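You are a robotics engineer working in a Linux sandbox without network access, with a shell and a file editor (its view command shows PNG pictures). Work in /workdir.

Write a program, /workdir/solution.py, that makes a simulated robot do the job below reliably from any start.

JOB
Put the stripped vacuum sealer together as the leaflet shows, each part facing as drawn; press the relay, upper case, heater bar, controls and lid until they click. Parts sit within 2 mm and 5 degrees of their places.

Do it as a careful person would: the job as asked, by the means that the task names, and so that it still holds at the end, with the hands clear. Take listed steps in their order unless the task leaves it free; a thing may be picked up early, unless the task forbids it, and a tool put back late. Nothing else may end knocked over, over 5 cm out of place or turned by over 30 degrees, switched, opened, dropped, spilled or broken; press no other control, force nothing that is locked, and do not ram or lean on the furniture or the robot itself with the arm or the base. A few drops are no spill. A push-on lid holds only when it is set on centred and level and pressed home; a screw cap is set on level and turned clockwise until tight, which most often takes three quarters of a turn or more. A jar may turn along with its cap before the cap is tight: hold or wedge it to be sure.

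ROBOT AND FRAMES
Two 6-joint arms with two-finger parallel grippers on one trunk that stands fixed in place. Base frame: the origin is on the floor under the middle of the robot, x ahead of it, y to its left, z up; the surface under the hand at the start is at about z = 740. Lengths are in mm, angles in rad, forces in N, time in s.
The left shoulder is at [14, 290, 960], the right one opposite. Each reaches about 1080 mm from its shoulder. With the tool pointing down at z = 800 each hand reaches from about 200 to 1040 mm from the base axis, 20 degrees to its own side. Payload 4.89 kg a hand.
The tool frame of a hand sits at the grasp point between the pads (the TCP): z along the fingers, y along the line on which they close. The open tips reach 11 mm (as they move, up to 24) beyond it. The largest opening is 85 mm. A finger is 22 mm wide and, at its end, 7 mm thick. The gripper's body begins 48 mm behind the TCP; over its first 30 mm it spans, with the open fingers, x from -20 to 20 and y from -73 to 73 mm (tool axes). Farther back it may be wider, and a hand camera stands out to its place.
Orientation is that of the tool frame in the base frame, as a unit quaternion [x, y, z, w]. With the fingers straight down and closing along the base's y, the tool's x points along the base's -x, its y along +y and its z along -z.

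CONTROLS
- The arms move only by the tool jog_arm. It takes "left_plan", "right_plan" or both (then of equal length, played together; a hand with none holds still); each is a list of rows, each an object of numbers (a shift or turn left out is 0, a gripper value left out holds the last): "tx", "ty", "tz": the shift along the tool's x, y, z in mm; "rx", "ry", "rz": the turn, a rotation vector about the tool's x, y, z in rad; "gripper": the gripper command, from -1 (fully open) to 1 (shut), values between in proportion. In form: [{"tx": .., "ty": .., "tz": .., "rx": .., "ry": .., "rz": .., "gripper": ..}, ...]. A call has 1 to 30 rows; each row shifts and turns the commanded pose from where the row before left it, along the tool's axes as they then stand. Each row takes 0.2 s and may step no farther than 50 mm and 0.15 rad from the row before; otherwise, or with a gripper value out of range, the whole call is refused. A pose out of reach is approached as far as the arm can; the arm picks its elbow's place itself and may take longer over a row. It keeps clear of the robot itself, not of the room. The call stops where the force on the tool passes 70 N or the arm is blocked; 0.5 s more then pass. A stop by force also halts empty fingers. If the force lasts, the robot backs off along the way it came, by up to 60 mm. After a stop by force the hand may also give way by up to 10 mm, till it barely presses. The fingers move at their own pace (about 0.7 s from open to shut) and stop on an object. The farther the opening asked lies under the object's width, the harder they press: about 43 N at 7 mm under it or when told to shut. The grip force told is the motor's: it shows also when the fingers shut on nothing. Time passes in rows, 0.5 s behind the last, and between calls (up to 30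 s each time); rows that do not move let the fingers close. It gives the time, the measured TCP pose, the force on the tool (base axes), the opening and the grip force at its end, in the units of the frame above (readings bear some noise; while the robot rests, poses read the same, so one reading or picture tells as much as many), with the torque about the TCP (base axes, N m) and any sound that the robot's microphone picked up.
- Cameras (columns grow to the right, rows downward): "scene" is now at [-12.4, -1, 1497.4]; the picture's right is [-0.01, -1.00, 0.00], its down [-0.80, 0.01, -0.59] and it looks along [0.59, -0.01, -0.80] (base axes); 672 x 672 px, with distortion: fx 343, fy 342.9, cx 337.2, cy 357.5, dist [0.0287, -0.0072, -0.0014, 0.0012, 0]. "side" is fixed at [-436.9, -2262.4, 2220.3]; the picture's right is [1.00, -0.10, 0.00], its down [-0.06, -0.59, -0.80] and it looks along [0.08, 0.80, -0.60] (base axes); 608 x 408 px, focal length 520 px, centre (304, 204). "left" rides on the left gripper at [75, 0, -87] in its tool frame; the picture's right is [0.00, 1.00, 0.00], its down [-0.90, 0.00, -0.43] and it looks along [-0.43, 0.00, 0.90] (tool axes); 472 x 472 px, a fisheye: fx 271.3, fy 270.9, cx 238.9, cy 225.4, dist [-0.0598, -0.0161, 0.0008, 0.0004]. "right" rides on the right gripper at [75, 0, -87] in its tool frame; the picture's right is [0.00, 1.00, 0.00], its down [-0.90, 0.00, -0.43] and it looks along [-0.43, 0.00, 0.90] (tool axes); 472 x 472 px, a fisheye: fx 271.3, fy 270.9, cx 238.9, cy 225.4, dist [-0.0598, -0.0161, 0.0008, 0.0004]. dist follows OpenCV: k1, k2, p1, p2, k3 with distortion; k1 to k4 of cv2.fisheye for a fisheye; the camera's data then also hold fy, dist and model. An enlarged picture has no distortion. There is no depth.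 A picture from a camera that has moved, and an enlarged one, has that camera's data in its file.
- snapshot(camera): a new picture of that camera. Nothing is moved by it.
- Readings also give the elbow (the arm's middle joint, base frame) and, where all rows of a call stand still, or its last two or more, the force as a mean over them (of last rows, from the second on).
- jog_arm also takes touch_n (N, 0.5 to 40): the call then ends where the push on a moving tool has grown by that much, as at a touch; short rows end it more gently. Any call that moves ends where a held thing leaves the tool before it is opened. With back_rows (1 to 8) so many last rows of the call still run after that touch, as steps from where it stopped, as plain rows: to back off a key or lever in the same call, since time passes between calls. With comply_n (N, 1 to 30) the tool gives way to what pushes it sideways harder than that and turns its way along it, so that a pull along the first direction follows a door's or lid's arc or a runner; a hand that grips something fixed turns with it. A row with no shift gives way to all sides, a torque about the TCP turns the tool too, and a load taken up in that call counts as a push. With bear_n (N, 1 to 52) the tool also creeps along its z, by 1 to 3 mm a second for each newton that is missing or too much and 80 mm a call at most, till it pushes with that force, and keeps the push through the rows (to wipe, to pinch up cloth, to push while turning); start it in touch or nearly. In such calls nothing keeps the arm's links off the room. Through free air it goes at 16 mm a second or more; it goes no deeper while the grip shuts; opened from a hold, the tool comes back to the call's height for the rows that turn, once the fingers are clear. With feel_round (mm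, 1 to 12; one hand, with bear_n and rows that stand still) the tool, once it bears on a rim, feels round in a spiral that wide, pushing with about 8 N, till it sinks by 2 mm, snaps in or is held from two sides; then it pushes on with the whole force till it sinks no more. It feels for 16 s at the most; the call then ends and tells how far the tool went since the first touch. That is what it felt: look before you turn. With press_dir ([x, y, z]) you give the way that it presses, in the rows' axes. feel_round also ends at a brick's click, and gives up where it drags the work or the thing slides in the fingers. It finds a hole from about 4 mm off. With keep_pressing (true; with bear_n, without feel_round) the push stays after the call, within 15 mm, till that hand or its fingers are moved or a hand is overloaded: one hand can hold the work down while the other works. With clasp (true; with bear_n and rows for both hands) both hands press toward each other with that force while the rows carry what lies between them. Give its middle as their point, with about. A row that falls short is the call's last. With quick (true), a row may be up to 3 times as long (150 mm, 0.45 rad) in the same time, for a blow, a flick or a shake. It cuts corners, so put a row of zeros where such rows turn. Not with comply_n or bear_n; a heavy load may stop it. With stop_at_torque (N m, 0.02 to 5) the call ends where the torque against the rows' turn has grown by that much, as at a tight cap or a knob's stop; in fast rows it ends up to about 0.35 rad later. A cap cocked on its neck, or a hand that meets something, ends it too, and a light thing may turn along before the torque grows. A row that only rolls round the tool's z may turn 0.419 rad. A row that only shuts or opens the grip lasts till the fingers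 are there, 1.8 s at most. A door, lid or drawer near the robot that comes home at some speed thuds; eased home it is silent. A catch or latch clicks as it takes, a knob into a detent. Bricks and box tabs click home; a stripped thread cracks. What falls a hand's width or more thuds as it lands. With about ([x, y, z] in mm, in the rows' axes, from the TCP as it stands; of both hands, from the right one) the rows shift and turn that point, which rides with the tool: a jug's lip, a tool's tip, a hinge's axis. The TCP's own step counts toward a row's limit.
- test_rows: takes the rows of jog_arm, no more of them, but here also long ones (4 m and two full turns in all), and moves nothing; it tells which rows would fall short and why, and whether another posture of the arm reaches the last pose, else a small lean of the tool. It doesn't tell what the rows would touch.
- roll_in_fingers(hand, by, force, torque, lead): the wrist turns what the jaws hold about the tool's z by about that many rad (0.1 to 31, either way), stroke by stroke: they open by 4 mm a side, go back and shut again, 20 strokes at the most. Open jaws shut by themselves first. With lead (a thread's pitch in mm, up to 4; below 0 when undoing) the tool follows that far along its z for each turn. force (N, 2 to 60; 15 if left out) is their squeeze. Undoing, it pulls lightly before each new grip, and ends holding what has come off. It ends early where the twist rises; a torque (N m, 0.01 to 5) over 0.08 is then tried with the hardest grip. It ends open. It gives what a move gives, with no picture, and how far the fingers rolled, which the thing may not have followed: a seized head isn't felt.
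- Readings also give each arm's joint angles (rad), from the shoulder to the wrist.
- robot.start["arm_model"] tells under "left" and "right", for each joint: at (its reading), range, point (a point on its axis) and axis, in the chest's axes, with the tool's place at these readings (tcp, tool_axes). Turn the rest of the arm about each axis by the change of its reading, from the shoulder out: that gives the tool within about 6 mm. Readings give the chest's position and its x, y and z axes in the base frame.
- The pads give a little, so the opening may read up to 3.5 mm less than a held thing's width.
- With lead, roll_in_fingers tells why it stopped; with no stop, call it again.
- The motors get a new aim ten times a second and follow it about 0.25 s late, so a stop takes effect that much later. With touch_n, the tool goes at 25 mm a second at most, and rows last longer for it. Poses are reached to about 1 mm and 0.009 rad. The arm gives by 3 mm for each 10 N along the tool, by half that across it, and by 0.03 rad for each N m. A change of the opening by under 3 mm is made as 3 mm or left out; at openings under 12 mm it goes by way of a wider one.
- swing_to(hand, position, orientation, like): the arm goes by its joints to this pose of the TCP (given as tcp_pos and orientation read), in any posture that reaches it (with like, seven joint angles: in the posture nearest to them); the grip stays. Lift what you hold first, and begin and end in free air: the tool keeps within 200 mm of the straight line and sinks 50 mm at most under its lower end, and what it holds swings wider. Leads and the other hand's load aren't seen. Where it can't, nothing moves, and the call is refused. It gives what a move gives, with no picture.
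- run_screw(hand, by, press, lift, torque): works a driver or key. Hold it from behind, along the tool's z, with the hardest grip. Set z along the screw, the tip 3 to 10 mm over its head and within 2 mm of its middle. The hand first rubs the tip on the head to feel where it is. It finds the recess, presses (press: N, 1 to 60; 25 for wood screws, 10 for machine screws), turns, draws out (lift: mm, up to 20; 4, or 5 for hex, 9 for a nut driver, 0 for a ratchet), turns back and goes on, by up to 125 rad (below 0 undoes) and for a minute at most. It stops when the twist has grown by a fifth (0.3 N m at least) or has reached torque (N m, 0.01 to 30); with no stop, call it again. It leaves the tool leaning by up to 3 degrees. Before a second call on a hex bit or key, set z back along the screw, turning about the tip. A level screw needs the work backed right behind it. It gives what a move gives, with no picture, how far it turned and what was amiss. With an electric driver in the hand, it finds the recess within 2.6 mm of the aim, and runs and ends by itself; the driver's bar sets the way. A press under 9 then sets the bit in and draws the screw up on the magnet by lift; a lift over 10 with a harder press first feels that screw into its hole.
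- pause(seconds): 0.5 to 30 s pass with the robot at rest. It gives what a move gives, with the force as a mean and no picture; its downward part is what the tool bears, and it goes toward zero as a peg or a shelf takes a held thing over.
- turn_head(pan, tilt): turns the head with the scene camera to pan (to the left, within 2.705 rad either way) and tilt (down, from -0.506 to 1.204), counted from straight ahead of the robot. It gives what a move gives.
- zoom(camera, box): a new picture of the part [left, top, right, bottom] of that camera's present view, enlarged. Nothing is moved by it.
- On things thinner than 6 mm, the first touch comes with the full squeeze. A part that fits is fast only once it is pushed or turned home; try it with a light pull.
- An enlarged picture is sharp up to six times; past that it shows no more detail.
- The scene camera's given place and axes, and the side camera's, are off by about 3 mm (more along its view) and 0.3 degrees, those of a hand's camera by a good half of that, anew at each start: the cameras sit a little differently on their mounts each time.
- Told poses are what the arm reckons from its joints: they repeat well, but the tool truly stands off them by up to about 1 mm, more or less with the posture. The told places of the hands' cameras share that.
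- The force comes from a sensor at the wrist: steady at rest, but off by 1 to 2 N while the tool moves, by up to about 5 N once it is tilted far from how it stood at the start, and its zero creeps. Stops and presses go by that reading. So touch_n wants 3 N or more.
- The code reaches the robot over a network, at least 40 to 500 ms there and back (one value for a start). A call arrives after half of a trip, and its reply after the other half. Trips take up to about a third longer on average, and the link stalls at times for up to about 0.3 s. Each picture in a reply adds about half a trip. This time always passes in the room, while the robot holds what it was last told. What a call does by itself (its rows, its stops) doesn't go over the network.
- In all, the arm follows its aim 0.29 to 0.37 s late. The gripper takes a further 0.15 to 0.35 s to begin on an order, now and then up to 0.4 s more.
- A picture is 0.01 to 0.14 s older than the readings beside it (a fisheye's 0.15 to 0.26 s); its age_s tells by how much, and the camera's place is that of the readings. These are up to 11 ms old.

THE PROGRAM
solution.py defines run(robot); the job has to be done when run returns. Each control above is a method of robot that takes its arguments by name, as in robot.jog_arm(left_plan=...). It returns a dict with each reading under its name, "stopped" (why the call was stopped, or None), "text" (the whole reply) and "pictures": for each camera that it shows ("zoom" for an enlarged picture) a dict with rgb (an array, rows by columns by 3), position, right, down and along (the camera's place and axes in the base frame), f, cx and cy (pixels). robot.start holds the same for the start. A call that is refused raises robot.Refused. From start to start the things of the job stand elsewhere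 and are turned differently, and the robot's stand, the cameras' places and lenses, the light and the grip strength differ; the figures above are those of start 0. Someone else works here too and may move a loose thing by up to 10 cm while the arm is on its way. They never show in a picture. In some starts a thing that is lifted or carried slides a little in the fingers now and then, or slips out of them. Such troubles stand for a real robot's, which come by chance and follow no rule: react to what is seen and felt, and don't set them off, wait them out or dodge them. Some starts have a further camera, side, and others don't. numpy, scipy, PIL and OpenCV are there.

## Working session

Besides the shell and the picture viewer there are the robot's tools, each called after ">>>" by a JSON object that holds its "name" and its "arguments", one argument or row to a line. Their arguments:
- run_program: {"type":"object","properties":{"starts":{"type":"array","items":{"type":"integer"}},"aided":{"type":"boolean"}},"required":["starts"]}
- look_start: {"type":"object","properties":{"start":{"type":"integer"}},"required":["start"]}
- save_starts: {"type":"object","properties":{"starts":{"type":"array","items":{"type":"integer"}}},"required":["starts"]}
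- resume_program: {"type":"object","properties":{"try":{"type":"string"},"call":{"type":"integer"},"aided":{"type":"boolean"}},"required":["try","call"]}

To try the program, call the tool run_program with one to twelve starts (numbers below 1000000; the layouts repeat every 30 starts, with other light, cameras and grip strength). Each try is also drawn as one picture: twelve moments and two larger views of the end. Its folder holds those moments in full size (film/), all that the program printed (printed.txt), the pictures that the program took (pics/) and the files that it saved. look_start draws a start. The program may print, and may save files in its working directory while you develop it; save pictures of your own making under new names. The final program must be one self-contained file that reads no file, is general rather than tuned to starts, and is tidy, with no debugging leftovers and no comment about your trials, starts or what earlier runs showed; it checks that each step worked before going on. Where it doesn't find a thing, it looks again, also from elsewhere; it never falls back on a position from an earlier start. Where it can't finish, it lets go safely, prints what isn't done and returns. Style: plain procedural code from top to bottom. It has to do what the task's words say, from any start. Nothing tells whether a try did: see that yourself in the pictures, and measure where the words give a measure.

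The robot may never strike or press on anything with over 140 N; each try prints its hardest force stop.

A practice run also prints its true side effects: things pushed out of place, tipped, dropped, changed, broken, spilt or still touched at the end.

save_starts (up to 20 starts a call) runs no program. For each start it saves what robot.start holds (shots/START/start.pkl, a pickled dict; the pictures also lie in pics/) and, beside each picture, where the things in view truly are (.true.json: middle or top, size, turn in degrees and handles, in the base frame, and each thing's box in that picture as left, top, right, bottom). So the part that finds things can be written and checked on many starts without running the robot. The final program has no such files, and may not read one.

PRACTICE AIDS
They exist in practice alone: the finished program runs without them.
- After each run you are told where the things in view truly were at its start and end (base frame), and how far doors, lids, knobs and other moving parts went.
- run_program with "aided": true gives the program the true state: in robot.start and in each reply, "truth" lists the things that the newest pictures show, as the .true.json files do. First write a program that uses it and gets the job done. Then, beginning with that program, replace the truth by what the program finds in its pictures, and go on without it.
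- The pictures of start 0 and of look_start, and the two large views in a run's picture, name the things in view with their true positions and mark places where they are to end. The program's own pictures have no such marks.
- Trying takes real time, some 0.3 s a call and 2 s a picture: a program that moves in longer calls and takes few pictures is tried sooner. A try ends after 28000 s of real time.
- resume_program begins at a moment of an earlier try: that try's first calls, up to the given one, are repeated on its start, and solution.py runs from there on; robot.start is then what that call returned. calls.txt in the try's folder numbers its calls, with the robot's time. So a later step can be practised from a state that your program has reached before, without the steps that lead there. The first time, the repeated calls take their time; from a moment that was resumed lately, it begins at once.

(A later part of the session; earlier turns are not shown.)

>>> {"name": "run_program", "arguments": {
  "starts": [58,59,60,61,62,63,64,65,66,67,69,70]
}}

```text
start 58: the program ran to its end; ended at 1172 s after 623 calls; force stops 0; side effects: none; picture: runs/052_start58/film.png
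truly, at the start (base frame, mm): lower case middle [598.0, -3.0, 754.0], turned -89.0 degrees; transformer middle [557.0, -188.0, 759.0], turned -20.0 degrees; small pump middle [897.0, -304.0, 757.0], turned -91.0 degrees; air valve middle [952.0, -257.0, 757.0], turned 162.0 degrees; air filter middle [812.0, -384.0, 750.0], turned 67.0 degrees; air pipe middle [749.0, -207.0, 748.0], turned -82.0 degrees; control board middle [821.0, -204.0, 748.0], turned -89.0 degrees; drip tray middle [879.0, 397.0, 747.0], turned 179.0 degrees; oblong gasket middle [795.0, 341.0, 746.0], turned -175.0 degrees; relay middle [444.0, -291.0, 747.0], turned -133.0 degrees; upper case middle [786.0, 21.0, 766.0], turned -88.0 degrees; heater bar middle [534.0, 419.0, 746.0], turned 161.0 degrees; lid catch middle [780.0, -289.0, 746.0], turned 120.0 degrees; lid catch middle [555.0, -288.0, 746.0], turned 149.0 degrees; green key top middle [706.0, -376.0, 747.0], turned -57.0 degrees; orange key top middle [508.0, -257.0, 747.0], turned -127.0 degrees
truly, at the end (base frame, mm): lower case middle [600.0, -2.0, 754.0], turned -89.0 degrees; transformer middle [638.0, 92.0, 765.0], turned -89.0 degrees; small pump middle [640.0, -1.0, 763.0], turned -88.0 degrees; air valve middle [642.0, -91.0, 763.0], turned 91.0 degrees; air filter middle [577.0, -102.0, 756.0], turned 68.0 degrees; air pipe middle [642.0, -60.0, 781.0], turned -88.0 degrees; control board middle [574.0, 50.0, 759.0], turned -89.0 degrees; drip tray middle [579.0, -2.0, 781.0], turned 91.0 degrees; oblong gasket middle [578.0, -2.0, 784.0], turned 91.0 degrees; relay middle [576.0, -50.0, 756.0], turned 92.0 degrees; upper case middle [600.0, -2.0, 786.0], turned -89.0 degrees; heater bar middle [545.0,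 -3.0, 780.0], turned 91.0 degrees; lid catch middle [573.0, -131.0, 783.0], turned 91.0 degrees; lid catch middle [567.0, 126.0, 783.0], turned 92.0 degrees; green key top middle [643.0, -33.0, 804.0], turned -89.0 degrees; orange key top middle [643.0, -68.0, 804.0], turned -89.0 degrees
the right hand was stopped on its way; trying again
The sealer is put together.

start 59: the program ran to its end; ended at 1396 s after 707 calls; force stops 0; side effects: none; picture: runs/052_start59/film.png
truly, at the start (base frame, mm): lower case middle [429.0, 102.0, 754.0], turned 177.0 degrees; transformer middle [347.0, -30.0, 759.0], turned 64.0 degrees; small pump middle [641.0, -81.0, 757.0], turned 161.0 degrees; air valve middle [264.0, -157.0, 757.0], turned -53.0 degrees; air filter middle [394.0, -319.0, 750.0], turned -179.0 degrees; air pipe middle [381.0, -143.0, 748.0], turned 110.0 degrees; control board middle [861.0, -165.0, 748.0], turned 118.0 degrees; drip tray middle [466.0, 551.0, 747.0], turned -175.0 degrees; oblong gasket middle [409.0, 445.0, 746.0], turned -160.0 degrees; relay middle [487.0, -32.0, 747.0], turned -28.0 degrees; upper case middle [693.0, 135.0, 766.0], turned -90.0 degrees; heater bar middle [785.0, 493.0, 746.0], turned 16.0 degrees; lid catch middle [751.0, -76.0, 746.0], turned 46.0 degrees; lid catch middle [643.0, -165.0, 746.0], turned 77.0 degrees; green key top middle [607.0, -223.0, 747.0], turned -20.0 degrees; orange key top middle [431.0, -78.0, 747.0], turned 80.0 degrees
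truly, at the end (base frame, mm): lower case middle [428.0, 102.0, 754.0], turned 177.0 degrees; transformer middle [519.0, 58.0, 765.0], turned -3.0 degrees; small pump middle [426.0, 62.0, 763.0], turned 177.0 degrees; air valve middle [336.0, 66.0, 763.0], turned -3.0 degrees; air filter middle [330.0, 132.0, 756.0], turned -171.0 degrees; air pipe middle [367.0, 65.0, 781.0], turned -3.0 degrees; control board middle [481.0, 125.0, 759.0], turned 177.0 degrees; drip tray middle [428.0, 122.0, 781.0], turned 177.0 degrees; oblong gasket middle [428.0, 123.0, 784.0], turned 177.0 degrees; relay middle [381.0, 129.0, 756.0], turned -3.0 degrees; upper case middle [428.0, 102.0, 786.0], turned 177.0 degrees; heater bar middle [430.0, 157.0, 780.0], turned -3.0 degrees; lid catch middle [300.0, 138.0, 783.0], turned -3.0 degrees; lid catch middle [558.0, 126.0, 783.0], turned 178.0 degrees; green key top middle [394.0, 61.0, 804.0], turned -3.0 degrees; orange key top middle [359.0, 63.0, 804.0], turned 178.0 degrees
the transformer is not where it was seen; trying again
the left hand was stopped on its way; trying again
the left hand was stopped on its way; trying again
the right hand was stopped on its way; trying again
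the heater needed more room; trying again
the right hand was stopped on its way; trying again
The sealer is put together.

start 60: the program ran to its end; ended at 1032 s after 587 calls; force stops 0; side effects: none; picture: runs/052_start60/film.png
truly, at the start (base frame, mm): lower case middle [542.0, -50.0, 754.0], turned -173.0 degrees; transformer middle [464.0, -365.0, 759.0], turned -179.0 degrees; small pump middle [618.0, -453.0, 757.0], turned -41.0 degrees; air valve middle [508.0, -288.0, 757.0], turned -26.0 degrees; air filter middle [579.0, -276.0, 750.0], turned 5.0 degrees; air pipe middle [823.0, -459.0, 748.0], turned 33.0 degrees; control board middle [760.0, -323.0, 748.0], turned -89.0 degrees; drip tray middle [643.0, 440.0, 747.0], turned 27.0 degrees; oblong gasket middle [779.0, 248.0, 746.0], turned 173.0 degrees; relay middle [700.0, -324.0, 747.0], turned 82.0 degrees; upper case middle [796.0, -44.0, 766.0], turned -89.0 degrees; heater bar middle [632.0, 316.0, 746.0], turned -6.0 degrees; lid catch middle [665.0, -285.0, 746.0], turned 93.0 degrees; lid catch middle [746.0, -414.0, 746.0], turned 51.0 degrees; green key top middle [894.0, -340.0, 747.0], turned 78.0 degrees; orange key top middle [886.0, -403.0, 747.0], turned 154.0 degrees
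truly, at the end (base frame, mm): lower case middle [542.0, -51.0, 754.0], turned -173.0 degrees; transformer middle [640.0, -79.0, 765.0], turned -172.0 degrees; small pump middle [548.0, -90.0, 763.0], turned -173.0 degrees; air valve middle [459.0, -102.0, 763.0], turned 7.0 degrees; air filter middle [440.0, -39.0, 756.0], turned 10.0 degrees; air pipe middle [489.0, -98.0, 781.0], turned -172.0 degrees; control board middle [591.0, -19.0, 759.0], turned 7.0 degrees; drip tray middle [539.0, -30.0, 781.0], turned 7.0 degrees; oblong gasket middle [539.0, -30.0, 784.0], turned -173.0 degrees; relay middle [492.0, -33.0, 756.0], turned 7.0 degrees; upper case middle [542.0, -51.0, 786.0], turned -173.0 degrees; heater bar middle [535.0, 3.0, 780.0], turned 7.0 degrees; lid catch middle [666.0, -5.0, 783.0], turned 7.0 degrees; lid catch middle [411.0, -38.0, 783.0], turned -173.0 degrees; green key top middle [516.0, -97.0, 804.0], turned 7.0 degrees; orange key top middle [481.0, -101.0, 804.0], turned -173.0 degrees
the board was not between the fingers; trying again
the board lies elsewhere; trying again
The sealer is put together.

start 61: the program ran to its end; ended at 1114 s after 640 calls; force stops 0; side effects: none; picture: runs/052_start61/film.png
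truly, at the start (base frame, mm): lower case middle [504.0, -18.0, 754.0], turned -92.0 degrees; transformer middle [432.0, -207.0, 759.0], turned -115.0 degrees; small pump middle [426.0, -388.0, 757.0], turned 178.0 degrees; air valve middle [372.0, -332.0, 757.0], turned -40.0 degrees; air filter middle [723.0, -206.0, 750.0], turned -150.0 degrees; air pipe middle [747.0, -418.0, 748.0], turned 94.0 degrees; control board middle [796.0, -282.0, 748.0], turned -2.0 degrees; drip tray middle [617.0, 370.0, 747.0], turned -21.0 degrees; oblong gasket middle [625.0, 282.0, 746.0], turned -1.0 degrees; relay middle [671.0, -326.0, 747.0], turned 110.0 degrees; upper case middle [693.0, -15.0, 766.0], turned -90.0 degrees; heater bar middle [526.0, 462.0, 746.0], turned 171.0 degrees; lid catch middle [592.0, -292.0, 746.0], turned 82.0 degrees; lid catch middle [357.0, -152.0, 746.0], turned 173.0 degrees; green key top middle [599.0, -165.0, 747.0], turned 79.0 degrees; orange key top middle [524.0, -331.0, 747.0], turned 157.0 degrees
truly, at the end (base frame, mm): lower case middle [504.0, -18.0, 754.0], turned -92.0 degrees; transformer middle [548.0, 74.0, 765.0], turned -92.0 degrees; small pump middle [545.0, -19.0, 763.0], turned -92.0 degrees; air valve middle [542.0, -109.0, 763.0], turned -92.0 degrees; air filter middle [476.0, -116.0, 756.0], turned -147.0 degrees; air pipe middle [543.0, -79.0, 781.0], turned 88.0 degrees; control board middle [481.0, 35.0, 759.0], turned -92.0 degrees; drip tray middle [484.0, -17.0, 781.0], turned -92.0 degrees; oblong gasket middle [483.0, -17.0, 784.0], turned -92.0 degrees; relay middle [478.0, -65.0, 756.0], turned 88.0 degrees; upper case middle [504.0, -18.0, 786.0], turned -92.0 degrees; heater bar middle [449.0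, -16.0, 780.0], turned 88.0 degrees; lid catch middle [470.0, -146.0, 783.0], turned -92.0 degrees; lid catch middle [479.0, 112.0, 783.0], turned -92.0 degrees; green key top middle [545.0, -51.0, 804.0], turned 88.0 degrees; orange key top middle [544.0, -86.0, 804.0], turned 87.0 degrees
the left hand cannot get there; trying again
the blue key was not between the fingers; trying again
the blue key is not where it was seen; trying again
The sealer is put together.

start 62: the program ran to its end; ended at 1189 s after 623 calls; force stops 0; side effects: none; picture: runs/052_start62/film.png
truly, at the start (base frame, mm): lower case middle [578.0, 135.0, 754.0], turned -90.0 degrees; transformer middle [505.0, -67.0, 759.0], turned -108.0 degrees; small pump middle [806.0, -247.0, 757.0], turned 164.0 degrees; air valve middle [591.0, -266.0, 757.0], turned -100.0 degrees; air filter middle [816.0, -172.0, 750.0], turned 21.0 degrees; air pipe middle [754.0, -65.0, 748.0], turned -67.0 degrees; control board middle [466.0, -135.0, 748.0], turned 4.0 degrees; drip tray middle [510.0, 572.0, 747.0], turned 46.0 degrees; oblong gasket middle [466.0, 448.0, 746.0], turned 169.0 degrees; relay middle [653.0, -221.0, 747.0], turned -178.0 degrees; upper case middle [739.0, 151.0, 766.0], turned -89.0 degrees; heater bar middle [751.0, 517.0, 746.0], turned -13.0 degrees; lid catch middle [693.0, -184.0, 746.0], turned -144.0 degrees; lid catch middle [457.0, -359.0, 746.0], turned -166.0 degrees; green key top middle [604.0, -166.0, 747.0], turned 109.0 degrees; orange key top middle [446.0, -235.0, 747.0], turned 41.0 degrees
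truly, at the end (base frame, mm): lower case middle [578.0, 135.0, 754.0], turned -90.0 degrees; transformer middle [618.0, 228.0, 765.0], turned -90.0 degrees; small pump middle [618.0, 134.0, 763.0], turned -90.0 degrees; air valve middle [619.0, 45.0, 763.0], turned -90.0 degrees; air filter middle [553.0, 35.0, 756.0], turned 27.0 degrees; air pipe middle [619.0, 74.0, 781.0], turned -89.0 degrees; control board middle [554.0, 187.0, 759.0], turned 90.0 degrees; drip tray middle [558.0, 134.0, 781.0], turned 90.0 degrees; oblong gasket middle [558.0, 135.0, 784.0], turned 90.0 degrees; relay middle [553.0, 87.0, 756.0], turned 90.0 degrees; upper case middle [578.0, 135.0, 786.0], turned -90.0 degrees; heater bar middle [523.0, 135.0, 780.0], turned -90.0 degrees; lid catch middle [549.0, 264.0, 783.0], turned -90.0 degrees; lid catch middle [548.0, 6.0, 783.0], turned -91.0 degrees; green key top middle [620.0, 103.0, 804.0], turned 90.0 degrees; orange key top middle [620.0, 68.0, 804.0], turned 90.0 degrees
the transformer was not between the fingers; trying again
the transformer is not where it was seen; trying again
The sealer is put together.

start 63: the program ran to its end; ended at 1713 s after 833 calls; force stops 0; side effects: none; picture: runs/052_start63/film.png
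truly, at the start (base frame, mm): lower case middle [493.0, -84.0, 754.0], turned -88.0 degrees; transformer middle [480.0, -414.0, 759.0], turned 71.0 degrees; small pump middle [580.0, -455.0, 757.0], turned -30.0 degrees; air valve middle [317.0, -287.0, 757.0], turned -55.0 degrees; air filter middle [675.0, -258.0, 750.0], turned 172.0 degrees; air pipe middle [727.0, -456.0, 748.0], turned -44.0 degrees; control board middle [736.0, -290.0, 748.0], turned -90.0 degrees; drip tray middle [545.0, 303.0, 747.0], turned -176.0 degrees; oblong gasket middle [557.0, 243.0, 746.0], turned -3.0 degrees; relay middle [528.0, -305.0, 747.0], turned -68.0 degrees; upper case middle [688.0, -72.0, 766.0], turned -92.0 degrees; heater bar middle [545.0, 367.0, 746.0], turned 1.0 degrees; lid catch middle [649.0, -311.0, 746.0], turned 14.0 degrees; lid catch middle [478.0, -310.0, 746.0], turned 148.0 degrees; green key top middle [571.0, -390.0, 747.0], turned -149.0 degrees; orange key top middle [299.0, -390.0, 747.0], turned 4.0 degrees
truly, at the end (base frame, mm): lower case middle [494.0, -85.0, 754.0], turned -88.0 degrees; transformer middle [531.0, 10.0, 765.0], turned 92.0 degrees; small pump middle [534.0, -84.0, 763.0], turned -88.0 degrees; air valve middle [537.0, -174.0, 763.0], turned -88.0 degrees; air filter middle [472.0, -186.0, 756.0], turned 174.0 degrees; air pipe middle [536.0, -144.0, 781.0], turned -88.0 degrees; control board middle [467.0, -33.0, 759.0], turned -88.0 degrees; drip tray middle [472.0, -86.0, 781.0], turned 92.0 degrees; oblong gasket middle [473.0, -85.0, 784.0], turned -88.0 degrees; relay middle [470.0, -134.0, 756.0], turned -88.0 degrees; upper case middle [494.0, -85.0, 786.0], turned -88.0 degrees; heater bar middle [439.0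, -87.0, 780.0], turned -88.0 degrees; lid catch middle [459.0, 43.0, 783.0], turned -89.0 degrees; lid catch middle [468.0, -215.0, 783.0], turned 92.0 degrees; green key top middle [537.0, -115.0, 804.0], turned -88.0 degrees; orange key top middle [538.0, -150.0, 804.0], turned 92.0 degrees
the tray is not home; trying again
the left hand was stopped on its way; trying again
the lid lies elsewhere; trying again
the lid lies elsewhere; trying again
the lid was not between the fingers; trying again
the lid lies elsewhere; trying again
the lid lies elsewhere; trying again
the lid was not between the fingers; trying again
the lid lies elsewhere; trying again
the lid lies elsewhere; trying again
the lid needed more room; trying again
The sealer is put together.

start 64: the program ran to its end; ended at 1212 s after 691 calls; force stops 0; side effects: none; picture: runs/052_start64/film.png
truly, at the start (base frame, mm): lower case middle [519.0, -16.0, 754.0], turned -91.0 degrees; transformer middle [399.0, -158.0, 759.0], turned 114.0 degrees; small pump middle [620.0, -322.0, 757.0], turned -23.0 degrees; air valve middle [338.0, -229.0, 757.0], turned -135.0 degrees; air filter middle [751.0, -340.0, 750.0], turned -89.0 degrees; air pipe middle [625.0, -235.0, 748.0], turned -66.0 degrees; control board middle [859.0, -340.0, 748.0], turned -18.0 degrees; drip tray middle [612.0, 338.0, 747.0], turned 0.0 degrees; oblong gasket middle [596.0, 291.0, 746.0], turned 3.0 degrees; relay middle [511.0, -256.0, 747.0], turned -151.0 degrees; upper case middle [692.0, 2.0, 766.0], turned -91.0 degrees; heater bar middle [506.0, 435.0, 746.0], turned -18.0 degrees; lid catch middle [433.0, -287.0, 746.0], turned 64.0 degrees; lid catch middle [520.0, -199.0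, 746.0], turned -24.0 degrees; green key top middle [558.0, -434.0, 747.0], turned -14.0 degrees; orange key top middle [606.0, -384.0, 747.0], turned -177.0 degrees
truly, at the end (base frame, mm): lower case middle [518.0, -16.0, 754.0], turned -90.0 degrees; transformer middle [559.0, 77.0, 765.0], turned 89.0 degrees; small pump middle [558.0, -16.0, 763.0], turned -90.0 degrees; air valve middle [558.0, -106.0, 763.0], turned -90.0 degrees; air filter middle [493.0, -115.0, 756.0], turned 157.0 degrees; air pipe middle [558.0, -76.0, 781.0], turned -91.0 degrees; control board middle [494.0, 36.0, 759.0], turned 90.0 degrees; drip tray middle [497.0, -16.0, 781.0], turned -91.0 degrees; oblong gasket middle [497.0, -15.0, 784.0], turned -91.0 degrees; relay middle [493.0, -64.0, 756.0], turned -90.0 degrees; upper case middle [518.0, -16.0, 786.0], turned -91.0 degrees; heater bar middle [463.0, -15.0, 780.0], turned -91.0 degrees; lid catch middle [487.0, -145.0, 783.0], turned 89.0 degrees; lid catch middle [489.0, 113.0, 783.0], turned -90.0 degrees; green key top middle [560.0, -48.0, 804.0], turned 90.0 degrees; orange key top middle [559.0, -83.0, 804.0], turned -91.0 degrees
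the right hand was stopped on its way; trying again
The sealer is put together.

start 65: the program ran to its end; ended at 1200 s after 581 calls; force stops 0; side effects: none; picture: runs/052_start65/film.png
truly, at the start (base frame, mm): lower case middle [502.0, 40.0, 754.0], turned -100.0 degrees; transformer middle [671.0, -146.0, 759.0], turned -3.0 degrees; small pump middle [407.0, -345.0, 757.0], turned -132.0 degrees; air valve middle [591.0, -276.0, 757.0], turned 153.0 degrees; air filter middle [381.0, -160.0, 750.0], turned 53.0 degrees; air pipe middle [615.0, -351.0, 748.0], turned 166.0 degrees; control board middle [749.0, -167.0, 748.0], turned -101.0 degrees; drip tray middle [481.0, 401.0, 747.0], turned 166.0 degrees; oblong gasket middle [585.0, 324.0, 746.0], turned 2.0 degrees; relay middle [377.0, -116.0, 747.0], turned 157.0 degrees; upper case middle [687.0, 49.0, 766.0], turned -86.0 degrees; heater bar middle [563.0, 483.0, 746.0], turned -4.0 degrees; lid catch middle [392.0, -424.0, 746.0], turned -30.0 degrees; lid catch middle [489.0, -199.0, 746.0], turned -133.0 degrees; green key top middle [738.0, -299.0, 747.0], turned -170.0 degrees; orange key top middle [648.0, -274.0, 747.0], turned 141.0 degrees
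truly, at the end (base frame, mm): lower case middle [502.0, 40.0, 754.0], turned -100.0 degrees; transformer middle [558.0, 124.0, 765.0], turned 80.0 degrees; small pump middle [541.0, 33.0, 763.0], turned -101.0 degrees; air valve middle [525.0, -55.0, 763.0], turned -100.0 degrees; air filter middle [459.0, -54.0, 756.0], turned 49.0 degrees; air pipe middle [531.0, -26.0, 781.0], turned -100.0 degrees; control board middle [487.0, 96.0, 759.0], turned -100.0 degrees; drip tray middle [482.0, 44.0, 781.0], turned 79.0 degrees; oblong gasket middle [481.0, 44.0, 784.0], turned -101.0 degrees; relay middle [469.0, -3.0, 756.0], turned 79.0 degrees; upper case middle [502.0, 40.0, 786.0], turned -101.0 degrees; heater bar middle [448.0, 50.0, 780.0], turned -101.0 degrees; lid catch middle [496.0, 172.0, 783.0], turned 79.0 degrees; lid catch middle [449.0, -81.0, 783.0], turned 80.0 degrees; green key top middle [537.0, 1.0, 804.0], turned -100.0 degrees; orange key top middle [531.0, -34.0, 804.0], turned 79.0 degrees
The sealer is put together.

start 66: the program ran to its end; ended at 1177 s after 641 calls; force stops 0; side effects: none; picture: runs/052_start66/film.png
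truly, at the start (base frame, mm): lower case middle [453.0, -26.0, 754.0], turned 171.0 degrees; transformer middle [541.0, -253.0, 759.0], turned 55.0 degrees; small pump middle [551.0, -361.0, 757.0], turned -31.0 degrees; air valve middle [415.0, -464.0, 757.0], turned 134.0 degrees; air filter middle [274.0, -210.0, 750.0], turned 45.0 degrees; air pipe middle [848.0, -328.0, 748.0], turned 23.0 degrees; control board middle [670.0, -443.0, 748.0], turned 172.0 degrees; drip tray middle [501.0, 338.0, 747.0], turned -8.0 degrees; oblong gasket middle [542.0, 256.0, 746.0], turned 2.0 degrees; relay middle [658.0, -364.0, 747.0], turned 169.0 degrees; upper case middle [690.0, -60.0, 766.0], turned -91.0 degrees; heater bar middle [609.0, 405.0, 746.0], turned -172.0 degrees; lid catch middle [710.0, -283.0, 746.0], turned 178.0 degrees; lid catch middle [763.0, -407.0, 746.0], turned 0.0 degrees; green key top middle [720.0, -224.0, 747.0], turned -170.0 degrees; orange key top middle [644.0, -498.0, 747.0], turned 54.0 degrees
truly, at the end (base frame, mm): lower case middle [454.0, -26.0, 754.0], turned 171.0 degrees; transformer middle [539.0, -81.0, 765.0], turned -9.0 degrees; small pump middle [448.0, -66.0, 763.0], turned 171.0 degrees; air valve middle [359.0, -51.0, 763.0], turned 171.0 degrees; air filter middle [359.0, 14.0, 756.0], turned 53.0 degrees; air pipe middle [389.0, -56.0, 781.0], turned -10.0 degrees; control board middle [509.0, -10.0, 759.0], turned 171.0 degrees; drip tray middle [457.0, -6.0, 781.0], turned -9.0 degrees; oblong gasket middle [457.0, -6.0, 784.0], turned -9.0 degrees; relay middle [410.0, 6.0, 756.0], turned 171.0 degrees; upper case middle [454.0, -26.0, 786.0], turned 171.0 degrees; heater bar middle [462.0, 28.0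, 780.0], turned 171.0 degrees; lid catch middle [331.0, 24.0, 783.0], turned 171.0 degrees; lid catch middle [586.0, -17.0, 783.0], turned -9.0 degrees; green key top middle [416.0, -63.0, 804.0], turned 170.0 degrees; orange key top middle [381.0, -57.0, 804.0], turned -10.0 degrees
the pipe was not between the fingers; trying again
the pipe is not where it was seen; trying again
The sealer is put together.

start 67: the program ran to its end; ended at 1278 s after 596 calls; force stops 0; side effects: none; picture: runs/052_start67/film.png
truly, at the start (base frame, mm): lower case middle [500.0, 171.0, 754.0], turned -7.0 degrees; transformer middle [799.0, -54.0, 759.0], turned -160.0 degrees; small pump middle [532.0, -163.0, 757.0], turned 178.0 degrees; air valve middle [524.0, -303.0, 757.0], turned 99.0 degrees; air filter middle [560.0, -249.0, 750.0], turned -95.0 degrees; air pipe middle [648.0, -223.0, 748.0], turned 142.0 degrees; control board middle [881.0, -181.0, 748.0], turned 58.0 degrees; drip tray middle [715.0, 506.0, 747.0], turned -1.0 degrees; oblong gasket middle [569.0, 440.0, 746.0], turned -6.0 degrees; relay middle [571.0, -58.0, 747.0], turned -125.0 degrees; upper case middle [771.0, 139.0, 766.0], turned -91.0 degrees; heater bar middle [691.0, 618.0, 746.0], turned -56.0 degrees; lid catch middle [417.0, -66.0, 746.0], turned 156.0 degrees; lid catch middle [697.0, -47.0, 746.0], turned 160.0 degrees; green key top middle [469.0, -250.0, 747.0], turned 144.0 degrees; orange key top middle [754.0, -174.0, 747.0], turned -121.0 degrees
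truly, at the end (base frame, mm): lower case middle [499.0, 171.0, 754.0], turned -7.0 degrees; transformer middle [411.0, 223.0, 765.0], turned 173.0 degrees; small pump middle [505.0, 211.0, 763.0], turned -7.0 degrees; air valve middle [594.0, 200.0, 763.0], turned 173.0 degrees; air filter middle [595.0, 135.0, 756.0], turned -89.0 degrees; air pipe middle [564.0, 203.0, 781.0], turned 173.0 degrees; control board middle [445.0, 153.0, 759.0], turned -7.0 degrees; drip tray middle [496.0, 150.0, 781.0], turned -7.0 degrees; oblong gasket middle [496.0, 150.0, 784.0], turned -7.0 degrees; relay middle [544.0, 141.0, 756.0], turned -7.0 degrees; upper case middle [499.0, 171.0, 786.0], turned -7.0 degrees; heater bar middle [492.0, 117.0, 780.0], turned -7.0 degrees; lid catch middle [367.0, 158.0, 783.0], turned 173.0 degrees; lid catch middle [623.0, 125.0, 783.0], turned -7.0 degrees; green key top middle [536.0, 209.0, 804.0], turned 173.0 degrees; orange key top middle [571.0, 205.0, 804.0], turned -7.0 degrees
the valve was not between the fingers; trying again
the valve is not where it was seen; trying again
The sealer is put together.

start 69: the program ran to its end; ended at 1306 s after 619 calls; force stops 0; side effects: none; picture: runs/052_start69/film.png
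truly, at the start (base frame, mm): lower case middle [543.0, 89.0, 754.0], turned -92.0 degrees; transformer middle [595.0, -292.0, 759.0], turned -102.0 degrees; small pump middle [738.0, -255.0, 757.0], turned 79.0 degrees; air valve middle [305.0, -199.0, 757.0], turned 180.0 degrees; air filter middle [510.0, -130.0, 750.0], turned -36.0 degrees; air pipe middle [543.0, -216.0, 748.0], turned -32.0 degrees; control board middle [636.0, -104.0, 748.0], turned -171.0 degrees; drip tray middle [559.0, 496.0, 747.0], turned 34.0 degrees; oblong gasket middle [550.0, 399.0, 746.0], turned -3.0 degrees; relay middle [649.0, -316.0, 747.0], turned -91.0 degrees; upper case middle [701.0, 79.0, 766.0], turned -91.0 degrees; heater bar middle [608.0, 594.0, 746.0], turned -173.0 degrees; lid catch middle [737.0, -124.0, 746.0], turned 36.0 degrees; lid catch middle [641.0, -162.0, 746.0], turned 164.0 degrees; green key top middle [376.0, -91.0, 747.0], turned -50.0 degrees; orange key top middle [725.0, -175.0, 747.0], turned -99.0 degrees
truly, at the end (base frame, mm): lower case middle [543.0, 88.0, 754.0], turned -92.0 degrees; transformer middle [587.0, 181.0, 765.0], turned -92.0 degrees; small pump middle [583.0, 87.0, 763.0], turned -92.0 degrees; air valve middle [581.0, -3.0, 763.0], turned -91.0 degrees; air filter middle [516.0, -10.0, 756.0], turned -35.0 degrees; air pipe middle [582.0, 28.0, 781.0], turned -92.0 degrees; control board middle [520.0, 141.0, 759.0], turned -92.0 degrees; drip tray middle [522.0, 89.0, 781.0], turned 88.0 degrees; oblong gasket middle [522.0, 89.0, 784.0], turned -92.0 degrees; relay middle [517.0, 41.0, 756.0], turned -91.0 degrees; upper case middle [543.0, 88.0, 786.0], turned -92.0 degrees; heater bar middle [489.0, 90.0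, 780.0], turned 88.0 degrees; lid catch middle [510.0, -40.0, 783.0], turned 88.0 degrees; lid catch middle [517.0, 218.0, 783.0], turned -91.0 degrees; green key top middle [585.0, 55.0, 804.0], turned -92.0 degrees; orange key top middle [583.0, 20.0, 804.0], turned -92.0 degrees
the valve was not between the fingers; trying again
the valve is not where it was seen; trying again
The sealer is put together.

start 70: the program ran to its end; ended at 1002 s after 553 calls; force stops 0; side effects: none; picture: runs/052_start70/film.png
truly, at the start (base frame, mm): lower case middle [562.0, 53.0, 754.0], turned -103.0 degrees; transformer middle [691.0, -178.0, 759.0], turned 11.0 degrees; small pump middle [771.0, -213.0, 757.0], turned 102.0 degrees; air valve middle [894.0, -341.0, 757.0], turned 52.0 degrees; air filter middle [644.0, -266.0, 750.0], turned -109.0 degrees; air pipe middle [938.0, -258.0, 748.0], turned 102.0 degrees; control board middle [841.0, -197.0, 748.0], turned -86.0 degrees; drip tray middle [677.0, 367.0, 747.0], turned -168.0 degrees; oblong gasket middle [700.0, 533.0, 746.0], turned 5.0 degrees; relay middle [783.0, -315.0, 747.0], turned -90.0 degrees; upper case middle [770.0, 50.0, 766.0], turned -85.0 degrees; heater bar middle [710.0, 438.0, 746.0], turned -2.0 degrees; lid catch middle [827.0, -343.0, 746.0], turned -106.0 degrees; lid catch middle [624.0, -197.0, 746.0], turned 164.0 degrees; green key top middle [524.0, -257.0, 747.0], turned 46.0 degrees; orange key top middle [469.0, -328.0, 747.0], turned 44.0 degrees
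truly, at the end (base frame, mm): lower case middle [564.0, 53.0, 754.0], turned -103.0 degrees; transformer middle [624.0, 134.0, 765.0], turned 77.0 degrees; small pump middle [603.0, 44.0, 763.0], turned -104.0 degrees; air valve middle [582.0, -44.0, 763.0], turned 77.0 degrees; air filter middle [516.0, -39.0, 756.0], turned -100.0 degrees; air pipe middle [589.0, -15.0, 781.0], turned 77.0 degrees; control board middle [552.0, 109.0, 759.0], turned -103.0 degrees; drip tray middle [544.0, 57.0, 781.0], turned -103.0 degrees; oblong gasket middle [544.0, 57.0, 784.0], turned 77.0 degrees; relay middle [529.0, 12.0, 756.0], turned -103.0 degrees; upper case middle [564.0, 53.0, 786.0], turned -103.0 degrees; heater bar middle [510.0, 65.0, 780.0], turned 77.0 degrees; lid catch middle [505.0, -66.0, 783.0], turned 77.0 degrees; lid catch middle [564.0, 185.0, 783.0], turned -103.0 degrees; green key top middle [597.0, 12.0, 804.0], turned 76.0 degrees; orange key top middle [589.0, -22.0, 804.0], turned 77.0 degrees
The sealer is put together.
```

```bash
cd /workdir; for d in runs/052*; do echo -n "$(grep -c snap $d/log.txt) "; done; echo; grep -E "^==|HITCH|left the tool" runs/052_start59/log.txt | sed -E 's/.*(the held thing left).*/   \1/' | tr '\n' ';' | cut -c1-1500; echo; awk '/^== lid/{f=1} f' runs/052_start63/log.txt | grep -vE "best v|^   #.* r n" | cut -c1-170 | sed 's/  */ /g' | head -75
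```

```text
10 11 11 11 11 11 11 11 11 11 11 11 
== valve (call 20, 642 s real);== pump (call 52, 714 s real);== transformer (call 77, 743 s real); HITCH the transformer is not where it was seen;== pipe (call 118, 854 s real);== filter (call 141, 884 s real);== relay (call 165, 910 s real);== board (call 202, 957 s real);== upper case (call 230, 998 s real);  HITCH? all in place True;== tray (call 261, 1114 s real);== heater (call 295, 1162 s real);   the held thing left; HITCH the left hand was stopped on its way; HITCH the left hand was stopped on its way; HITCH the right hand was stopped on its way; HITCH the heater needed more room;== gasket (call 404, 1638 s real);== knob (call 437, 1675 s real);== catch (call 459, 1699 s real);== catch (call 512, 1751 s real);== blue key (call 554, 1789 s real);== orange key (call 582, 1814 s real);== green key (call 606, 1835 s real);== display (call 627, 1852 s real);   the held thing left; HITCH the right hand was stopped on its way;== lid (call 675, 1918 s real);  HITCH? all in place True;

== lid (call 643, 1489 s real)
 sightings v164 ['0.60', '0.32', '0.32', '0.30', '0.23', '0.21']
 located lower case [494.6 -84.5 740.0 | 0.0 0.0 -87.9] [494.56 -84.48 778. ]
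 HITCH? all in place True
 plan 4.7 left 56 70 seat
 #653 t1251 l n17 -> [526.5 137.6 884.7] y-10.4 t0.1 F[0.6, 0.5, -0.6] w70.0/0 
 sightings v167 ['0.60', '0.46', '0.43', '0.41', '0.39', '0.36']
 located lid [524.6 138.3 740.0 | -0.0 0.0 -10.2] [525.72 144.35 752.7 ]
 plan 4.7 left 56 70 seat
 #658 t1256 l n6 -> [524.7 138.8 816.8] y-10.4 t0.1 F[0.3, 0.7, -0.5] w70.0/0 
 #659 t1260 l n13 {'touch_n': 8} -> [525. 138.4 777.4] y-10.4 t0.1 F[0.3, 0.6, -0.2] w70.0/0 
 #660 t1261 l n1 -> [525.1 138.4 777.6] y-10.4 t0.1 F[0.7, 0.6, 0.1] w56.8/32 
 held [0.4 0.2 37.6 | 180.0 0.1 179.7] vs plan [0.5 0.2 0.8 | 0.0 -0.1 -0.3]
 #664 t1266 l n15 -> [463.1 -84.6 864.1] y-87.7 t0.6 F[0.6, 0.8, -0.8] w45.9/0 stopped in row 14 (left hand): the held thing left the tool; the commanded pose is now t
 HITCH the left hand was stopped on its way
 #665 t1267 l n1 -> [463.2 -84.7 890.1] y-87.7 t0.6 F[0.6, 0.6, -1.1] w45.9/0 
 #667 t1272 l n19 -> [ 470.3 329.4 1220. ] y-0.1 t-0.0 F[0.5, 0.8, -0.9] w70.0/0 
 sightings v172 ['0.28', '0.26', '0.26', '0.21', '0.20', '0.19'] [471.4 -51.3 788.7 | 8.9 -1.7 -73.7] []
 believe [469.4 -51.5 789.5 | 0.0 -0.0 -73.6]
 survey ('high',) lower case [495. -84.]; lid [475. -50.]
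 plan 42.3 right 56.0 70.0 fetch
 #679 t1314 l n13 -> [ 420.1 659.7 1030.6] y-0.1 t-0.0 F[0.6, 1.0, -0.5] w70.3/0 
 sightings v173 ['0.49', '0.48', '0.43', '0.36', '0.36', '0.35'] [486.7 -8.9 740.0 | 0.0 0.0 -58.1] []
 HITCH the lid lies elsewhere
 plan 766.8 left 56.0 70.0 fetch
 #689 t1340 l n21 -> [486.1 -9.1 887.4] y-58.0 t0.2 F[0.8, 0.5, -0.6] w70.0/0 
 sightings v174 ['0.45', '0.37', '0.29', '0.27', '0.15', '0.15'] [465.7 -47.9 740.0 | 0.0 -0.0 -72.9] []
 HITCH the lid lies elsewhere
 #691 t1347 l n1 -> [486.3 -8.9 890.5] y-58.0 t0.2 F[0.2, 0.7, -1.1] w70.3/0 
 plan 706.7 right 56 70 fetch
 #693 t1352 l n20 -> [ 420.3 660. 1030.2] y-0.1 t0.0 F[0.6, 1.1, -0.9] w70.0/0 
 sightings v175 ['0.43', '0.41', '0.38', '0.25', '0.24', '0.23'] [468.1 -43.4 740.0 | 0.0 -0.0 -71.4] []
 triangulated [461.9 -50.4 796.6 | -2.2 -11.9 -77.6] [467.75 -46.45 808.75]
 located lid [461.9 -50.4 796.6 | -2.2 -11.9 -77.6] [467.75 -46.45 808.75]
 plan 49.1 right 56.0 70.0 fetch
 borne -1.0
 HITCH the lid was not between the fingers
 #712 t1396 l n21 -> [463.9 -83.4 958.8] y-89.6 t0.0 F[0.8, 1.1, -0.4] w70.0/0 
 sightings v177 ['0.42', '0.39', '0.38', '0.36', '0.25', '0.25'] [458.9 -39.7 740.0 | 0.0 0.0 -73.3] []
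 believe [458.9 -39.7 740.0 | -0.0 -0.0 -73.3]
 plan 664.8 left 56 70 fetch
 #716 t1418 l n31 -> [456.6 -32.4 886.1] y106.7 t0.0 F[0.4, 0.4, -0.4] w70.0/0 
 sightings v178 ['0.51', '0.50', '0.50', '0.48', '0.47', '0.37'] [481.8 -8.2 740.0 | -0.0 0.0 -56.7] []
 HITCH the lid lies elsewhere
 #718 t1426 l n1 -> [456.7 -32.4 890.3] y106.7 t0.0 F[0.5, 0.9, -0.9] w70.3/0 
 plan 775.6 right 56.0 70.0 fetch
 #720 t1432 l n26 -> [ 418.1 659.5 1029.9] y0.1 t-0.1 F[0.6, 0.0, -1.1] w70.0/0 
 sightings v179 ['0.34', '0.25', '0.25', '0.20', '0.18', '0.16'] [450.4 -50.1 740.0 | 0.0 0.0 -78.2] []
 HITCH the lid lies elsewhere
 plan 626.3 left 56.0 70.0 fetch
 #730 t1457 l n21 -> [452.8 -49.9 886. ] y-77.9 t0.2 F[0.6, 0.3, -0.5] w70.0/0 
 sightings v180 ['0.33', '0.33', '0.31', '0.28', '0.26', '0.24'] [463.1 -40.3 740.0 | -0.0 0.0 -72.9] []
 #732 t1465 l n4 -> [497.3 -40.6 896.2] y-77.9 t0.2 F[0.3, 0.3, -0.6] w70.0/0 
 triangulated [457.9 -60.3 796.7 | 1.4 7.0 -82.3] [463.8 -61.12 809.43]
 located lid [457.9 -60.3 796.7 | 1.4 7.0 -82.3] [463.8 -61.12 809.43]
 plan 56.0 left 56.0 70.0 fetch
 #735 t1470 l n6 -> [456.8 -64.8 879.2] y-82.0 t6.8 F[1.0, 0.4, -0.8] w70.0/0 
 #736 t1474 l n13 {'touch_n': 8} -> [457.8 -65.3 839.3] y-82.0 t6.8 F[0.9, -0.1, -1.1] w70.0/0 
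 borne 1.0
 #738 t1479 l n8 {'touch_n': 4} -> [458. -65.5 832.1] y-82.0 t6.8 F[0.8, 0.2, -0.5] w70.0/0 
 #739 t1480 l n1 -> [458.8 -65.6 832.9] y-82.0 t7.0 F[2.8, 0.1, 0.7] w38.9/2 
 #740 t1482 l n1 -> [457.7 -65.2 832.1] y-82.4 t6.9 F[0.9, 0.1, -1.0] w71.0/0 
 HITCH the lid was not between the fingers
 #741 t1484 l n2 -> [457.5 -65.2 890.5] y-82.5 t6.8 F[1.1, 0.0, -1.5] w71.0/0 
 #743 t1489 l n23 -> [ 417.7 659.4 1030.3] y0.2 t0.1 F[-0.2, 0.0, -0.9] w71.0/0 
 sightings v182 ['0.38', '0.27', '0.24', '0.24', '0.23', '0.22'] [456.7 -53.1 786.6 | 18.2 -2.9 -79.9] []
 believe [470.9 -53.6 774.9 | -0.0 0.0 -74.5]
 survey ('aside',) lower case [495. -84.]; lid [477. -52.]
 plan 203.2 right 56 63 fetch
 sightings v183 ['0.52', '0.50', '0.46', '0.27', '0.26', '0.24'] [472.1 -14.0 740.0 | -0.0 0.0 -62.0] []
 HITCH the lid lies elsewhere
 plan 778.4 left 56.0 70.0 fetch
 #761 t1540 l n22 -> [471.1 -6.7 884.1] y-61.8 t0.0 F[0.5, 0.0, -0.8] w71.0/0 
 sightings v184 ['0.36', '0.28', '0.25', '0.20', '0.19', '0.17'] [451.9 -50.4 740.0 | -0.0 0.0 -77.8] []
 HITCH the lid lies elsewhere
```

```bash
cd /workdir; grep -E "^==|heard|HITCH" runs/052_start58/log.txt | sed -E 's/.*(heard[^|]*).*/   \1/; s/\(call.*//' | tr '\n' ' ' | sed 's/  */ /g' | cut -c1-900; echo; awk '/^== heater/{f=1} /^== gasket/{f=0} f' runs/052_start59/log.txt | grep -E "HITCH|located|plan |stopped|TOUCH|believe|triang" | cut -c1-200 | sed 's/  */ /g' | head -40
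```

```text
== valve == pump == transformer == pipe == filter == relay heard: snap == board == upper case heard: snap == tray == heater heard: snap == gasket == knob == catch heard: snap == catch heard: thud HITCH the right hand was stopped on its way heard: snap == blue key heard: snap == orange key heard: snap == green key heard: snap == display heard: snap == lid HITCH? all in place True heard: snap 

 plan 0.3 left 10 24 seat
 located heater [784.6 493.8 740.0 | 0.0 0.0 -163.6] [784.59 493.77 746.05]
 plan 0.3 left 10 24 seat
 held [0.6 0.2 30.0 | 180.0 0.1 -0.1] vs plan [0.5 0.2 -0.8 | -0.0 0.1 -0.1]
 #308 t578 l n15 -> [432.2 156.8 853.9] y-3.1 t-0.2 F[0.9, 0.2, 0.0] w0.0/31 stopped in row 15 (left hand): the held thing left the tool; the commanded pose is now the measured one
 HITCH the left hand was stopped on its way
 believe [463.8 187.7 740.0 | -0.0 -0.0 177.9]
 plan 117.0 left 10 17 seat
 located heater [462.9 184.8 740.0 | -0.0 0.0 178.0] [462.94 184.84 746.05]
 plan 154.7 left 10 17 seat
 #331 t660 l n13 {'touch_n': 8} -> [462.6 184.1 800.1] y-2.2 t0.0 F[0.1, 0.0, 0.3] w17.2/0 TOUCH 5 (
 HITCH the left hand was stopped on its way
 plan 166.7 right 10 17 seat
 located heater [462.2 183.9 740.0 | 0.0 0.0 178.1] [462.17 183.87 746.05]
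 plan 174.2 right 10 17 seat
 #343 t708 r n13 {'touch_n': 8} -> [462.5 183.7 800.2] y-1.8 t-0.0 F[-0.4, -0.2, 0.9] w17.2/0 TOUCH 6 (
 HITCH the right hand was stopped on its way
 plan 201.1 right 10 17 seat
 located heater [462.1 183.8 740.0 | 0.0 -0.0 178.2] [462.1 183.79 746.05]
 plan 201.7 right 10 17 seat
 HITCH the heater needed more room
 plan 55.2 left 10 24 fetch
 located heater [519.1 183.0 740.0 | 0.0 -0.0 178.2] [519.08 183.03 746.05]
 plan 55.2 left 10 24 fetch
 held [85.8 -0.1 30.8 | 180.0 0.0 -0.1] vs plan [-0.2 -0.0 0.0 | -0.0 0.0 -0.1]
 #375 t830 l n42 {'touch_n': 4} -> [879.1 545.9 770.8] y28.1 t-0.0 F[0.3, 0.5, 1.1] w9.9/41 TOUCH 4 (
 plan 12.5 left 10 24 seat
 located heater [803.5 505.7 740.0 | 0.0 0.0 28.2] [803.47 505.69 746.05]
 plan 12.5 left 10 24 seat
 held [0.3 0.1 30.5 | -180.0 -0.0 179.9] vs plan [0.3 0.1 -0.3 | -0.0 0.0 -0.1]
 #396 t868 l n25 {'touch_n': 10} -> [430.5 157. 806.1] y-2.9 t0.2 F[0.5, -0.1, 0.9] w9.9/41 TOUCH 16 
 #397 t872 l n26 {'touch_n': 34} -> [430.6 157. 806.1] y-2.9 t0.2 F[0.3, -0.2, 2.4] w9.9/41 TOUCH 14 
 #403 t883 l n32 {'touch_n': 40} -> [430.6 156.6 809.8] y-2.9 t-0.3 F[1.4, -0.1, 3.1] w0.0/31 heard: snap | TOUCH 27 
```

```bash
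cd /workdir; awk '/^== lid/{f=1} f' runs/052_start63/log.txt | grep -vE "best v|^   #.* r n" | cut -c1-150 | sed 's/  */ /g' | tail -n +76 | grep -v "^ #" | head -20; python3 dev/v.py 052_start63 173r,175,176,180,181,184r 3 0.8
```

```text
 plan 672.3 right 56.0 70.0 fetch
 sightings v185 ['0.34', '0.33', '0.30', '0.24', '0.24', '0.18'] [457.9 -43.7 740.0 | 0.0 -0.0 -73.9] []
 triangulated [456.0 -52.6 782.9 | 13.9 -5.3 -79.7] [458.62 -50.82 796.6 ]
 located lid [456.0 -52.6 782.9 | 13.9 -5.3 -79.7] [458.62 -50.82 796.6 ]
 plan 70.2 right 56.0 70.0 fetch
 HITCH the lid needed more room
 plan 71.8 left 56.0 70.0 fetch
 sightings v187 ['0.35', '0.31', '0.28', '0.28', '0.25', '0.24'] [462.6 -44.8 740.0 | 0.0 -0.0 -76.8] []
 triangulated [461.2 -52.1 781.4 | 18.1 -3.6 -81.7] [462.92 -50.92 795.3 ]
 located lid [461.2 -52.1 781.4 | 18.1 -3.6 -81.7] [462.92 -50.92 795.3 ]
 plan 67.8 left 56.0 70.0 fetch
 borne 1.4
 borne 3.5
 held [0.8 0.7 33.9 | 179.9 -0.6 -179.2] vs plan [0.4 0.7 -2.8 | 0.1 0.6 0.8]
 put down
 sightings v191 ['0.57', '0.31', '0.28', '0.28', '0.25', '0.20']
 located lower case [494.8 -84.3 740.0 | 0.0 -0.0 -87.9] [494.76 -84.33 778. ]
 HITCH? all in place True
 plan 32.7 left 56 70 seat
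 sightings v194 ['0.58', '0.42', '0.38', '0.38', '0.37', '0.30'] [642.8 318.7 740.0 | -0.0 -0.0 -21.3] []
```

```bash
cd /workdir; awk '/^== knob/{f=1} /^== catch/{f=0} f' runs/052_start58/log.txt | awk '/held/{f=1} f' | grep -v refit_load | cut -c1-900 | sed 's/  */ /g'
```

```text
 held [0.9 -0.1 27.9 | -180.0 0.1 0.2] vs plan [0.9 -0.1 -0.0 | 0.0 0.1 0.2]
 #369 t699 r n13 -> [640.8 96.9 851.7] y12.5 t-0.4 F[-0.6, -0.5, 0.4] w23.6/34 
 best v91 refit_case built m0.77 d[0.2 0.2 0.0 | -0.0 -0.0 0.1]
 #371 t702 r n5 {'touch_n': 6} -> [640.9 96.6 845.4] y12.5 t-0.4 F[-0.2, -0.5, 0.9] w23.6/34 
 best v92 refit_case built m0.69 d[0.1 0.1 0.0 | 0.0 -0.0 0.1]
 #374 t704 r n1 -> [640.9 96.5 845.3] y13.0 t-0.4 F[-0.1, -0.5, 1.0] w23.6/34 
 to go 15.4 off [0.16 0.49]
 #375 t709 r n27 {'touch_n': 10} -> [640.4 96.4 832.2] y13.0 t-0.4 F[-0.2, -0.3, 2.6] w23.6/34 TOUCH 21 
 to go 2.3 off [ 0.25 -0.01]
 #376 t715 r n26 {'touch_n': 34} -> [641.4 96.4 826.9] y13.0 t-0.4 F[-0.6, -0.1, 3.7] w23.6/33 TOUCH 25 
 to go -3.0 off [0.27 0.99]
 #377 t716 r n1 -> [640.3 96.6 826.3] y13.0 t-0.3 F[-0.4, -0.3, 1.4] w32.3/0 
 #378 t717 r n1 -> [640.3 96.4 851.3] y13.0 t-0.4 F[-0.5, 0.2, 1.0] w32.3/0 
 #379 t718 r n1 -> [639.2 96.4 860.2] y13.0 t-0.4 F[-0.4, -0.2, 0.6] w32.3/0 
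 #380 t720 r n1 -> [639.3 96.3 860. ] y13.0 t-0.3 F[-0.2, -0.1, 0.4] w0.0/27 
 #381 t722 r n3 -> [640.4 96.6 850.6] y13.0 t-0.3 F[-0.4, -0.7, 0.7] w0.0/27 
 #383 t729 r n31 {'touch_n': 40} -> [640.8 96.7 840.2] y13.0 t-0.5 F[-8.5, -4.3, 39.7] w0.0/28 
 #384 t730 r n1 -> [639.6 96.1 840.9] y13.0 t-0.4 F[0.7, 0.6, 3.3] w0.0/28 
 #385 t732 r n1 -> [639. 96.2 858.6] y13.0 t-0.3 F[-0.6, 0.6, 0.0] w0.0/26 
 proud 0.2
```

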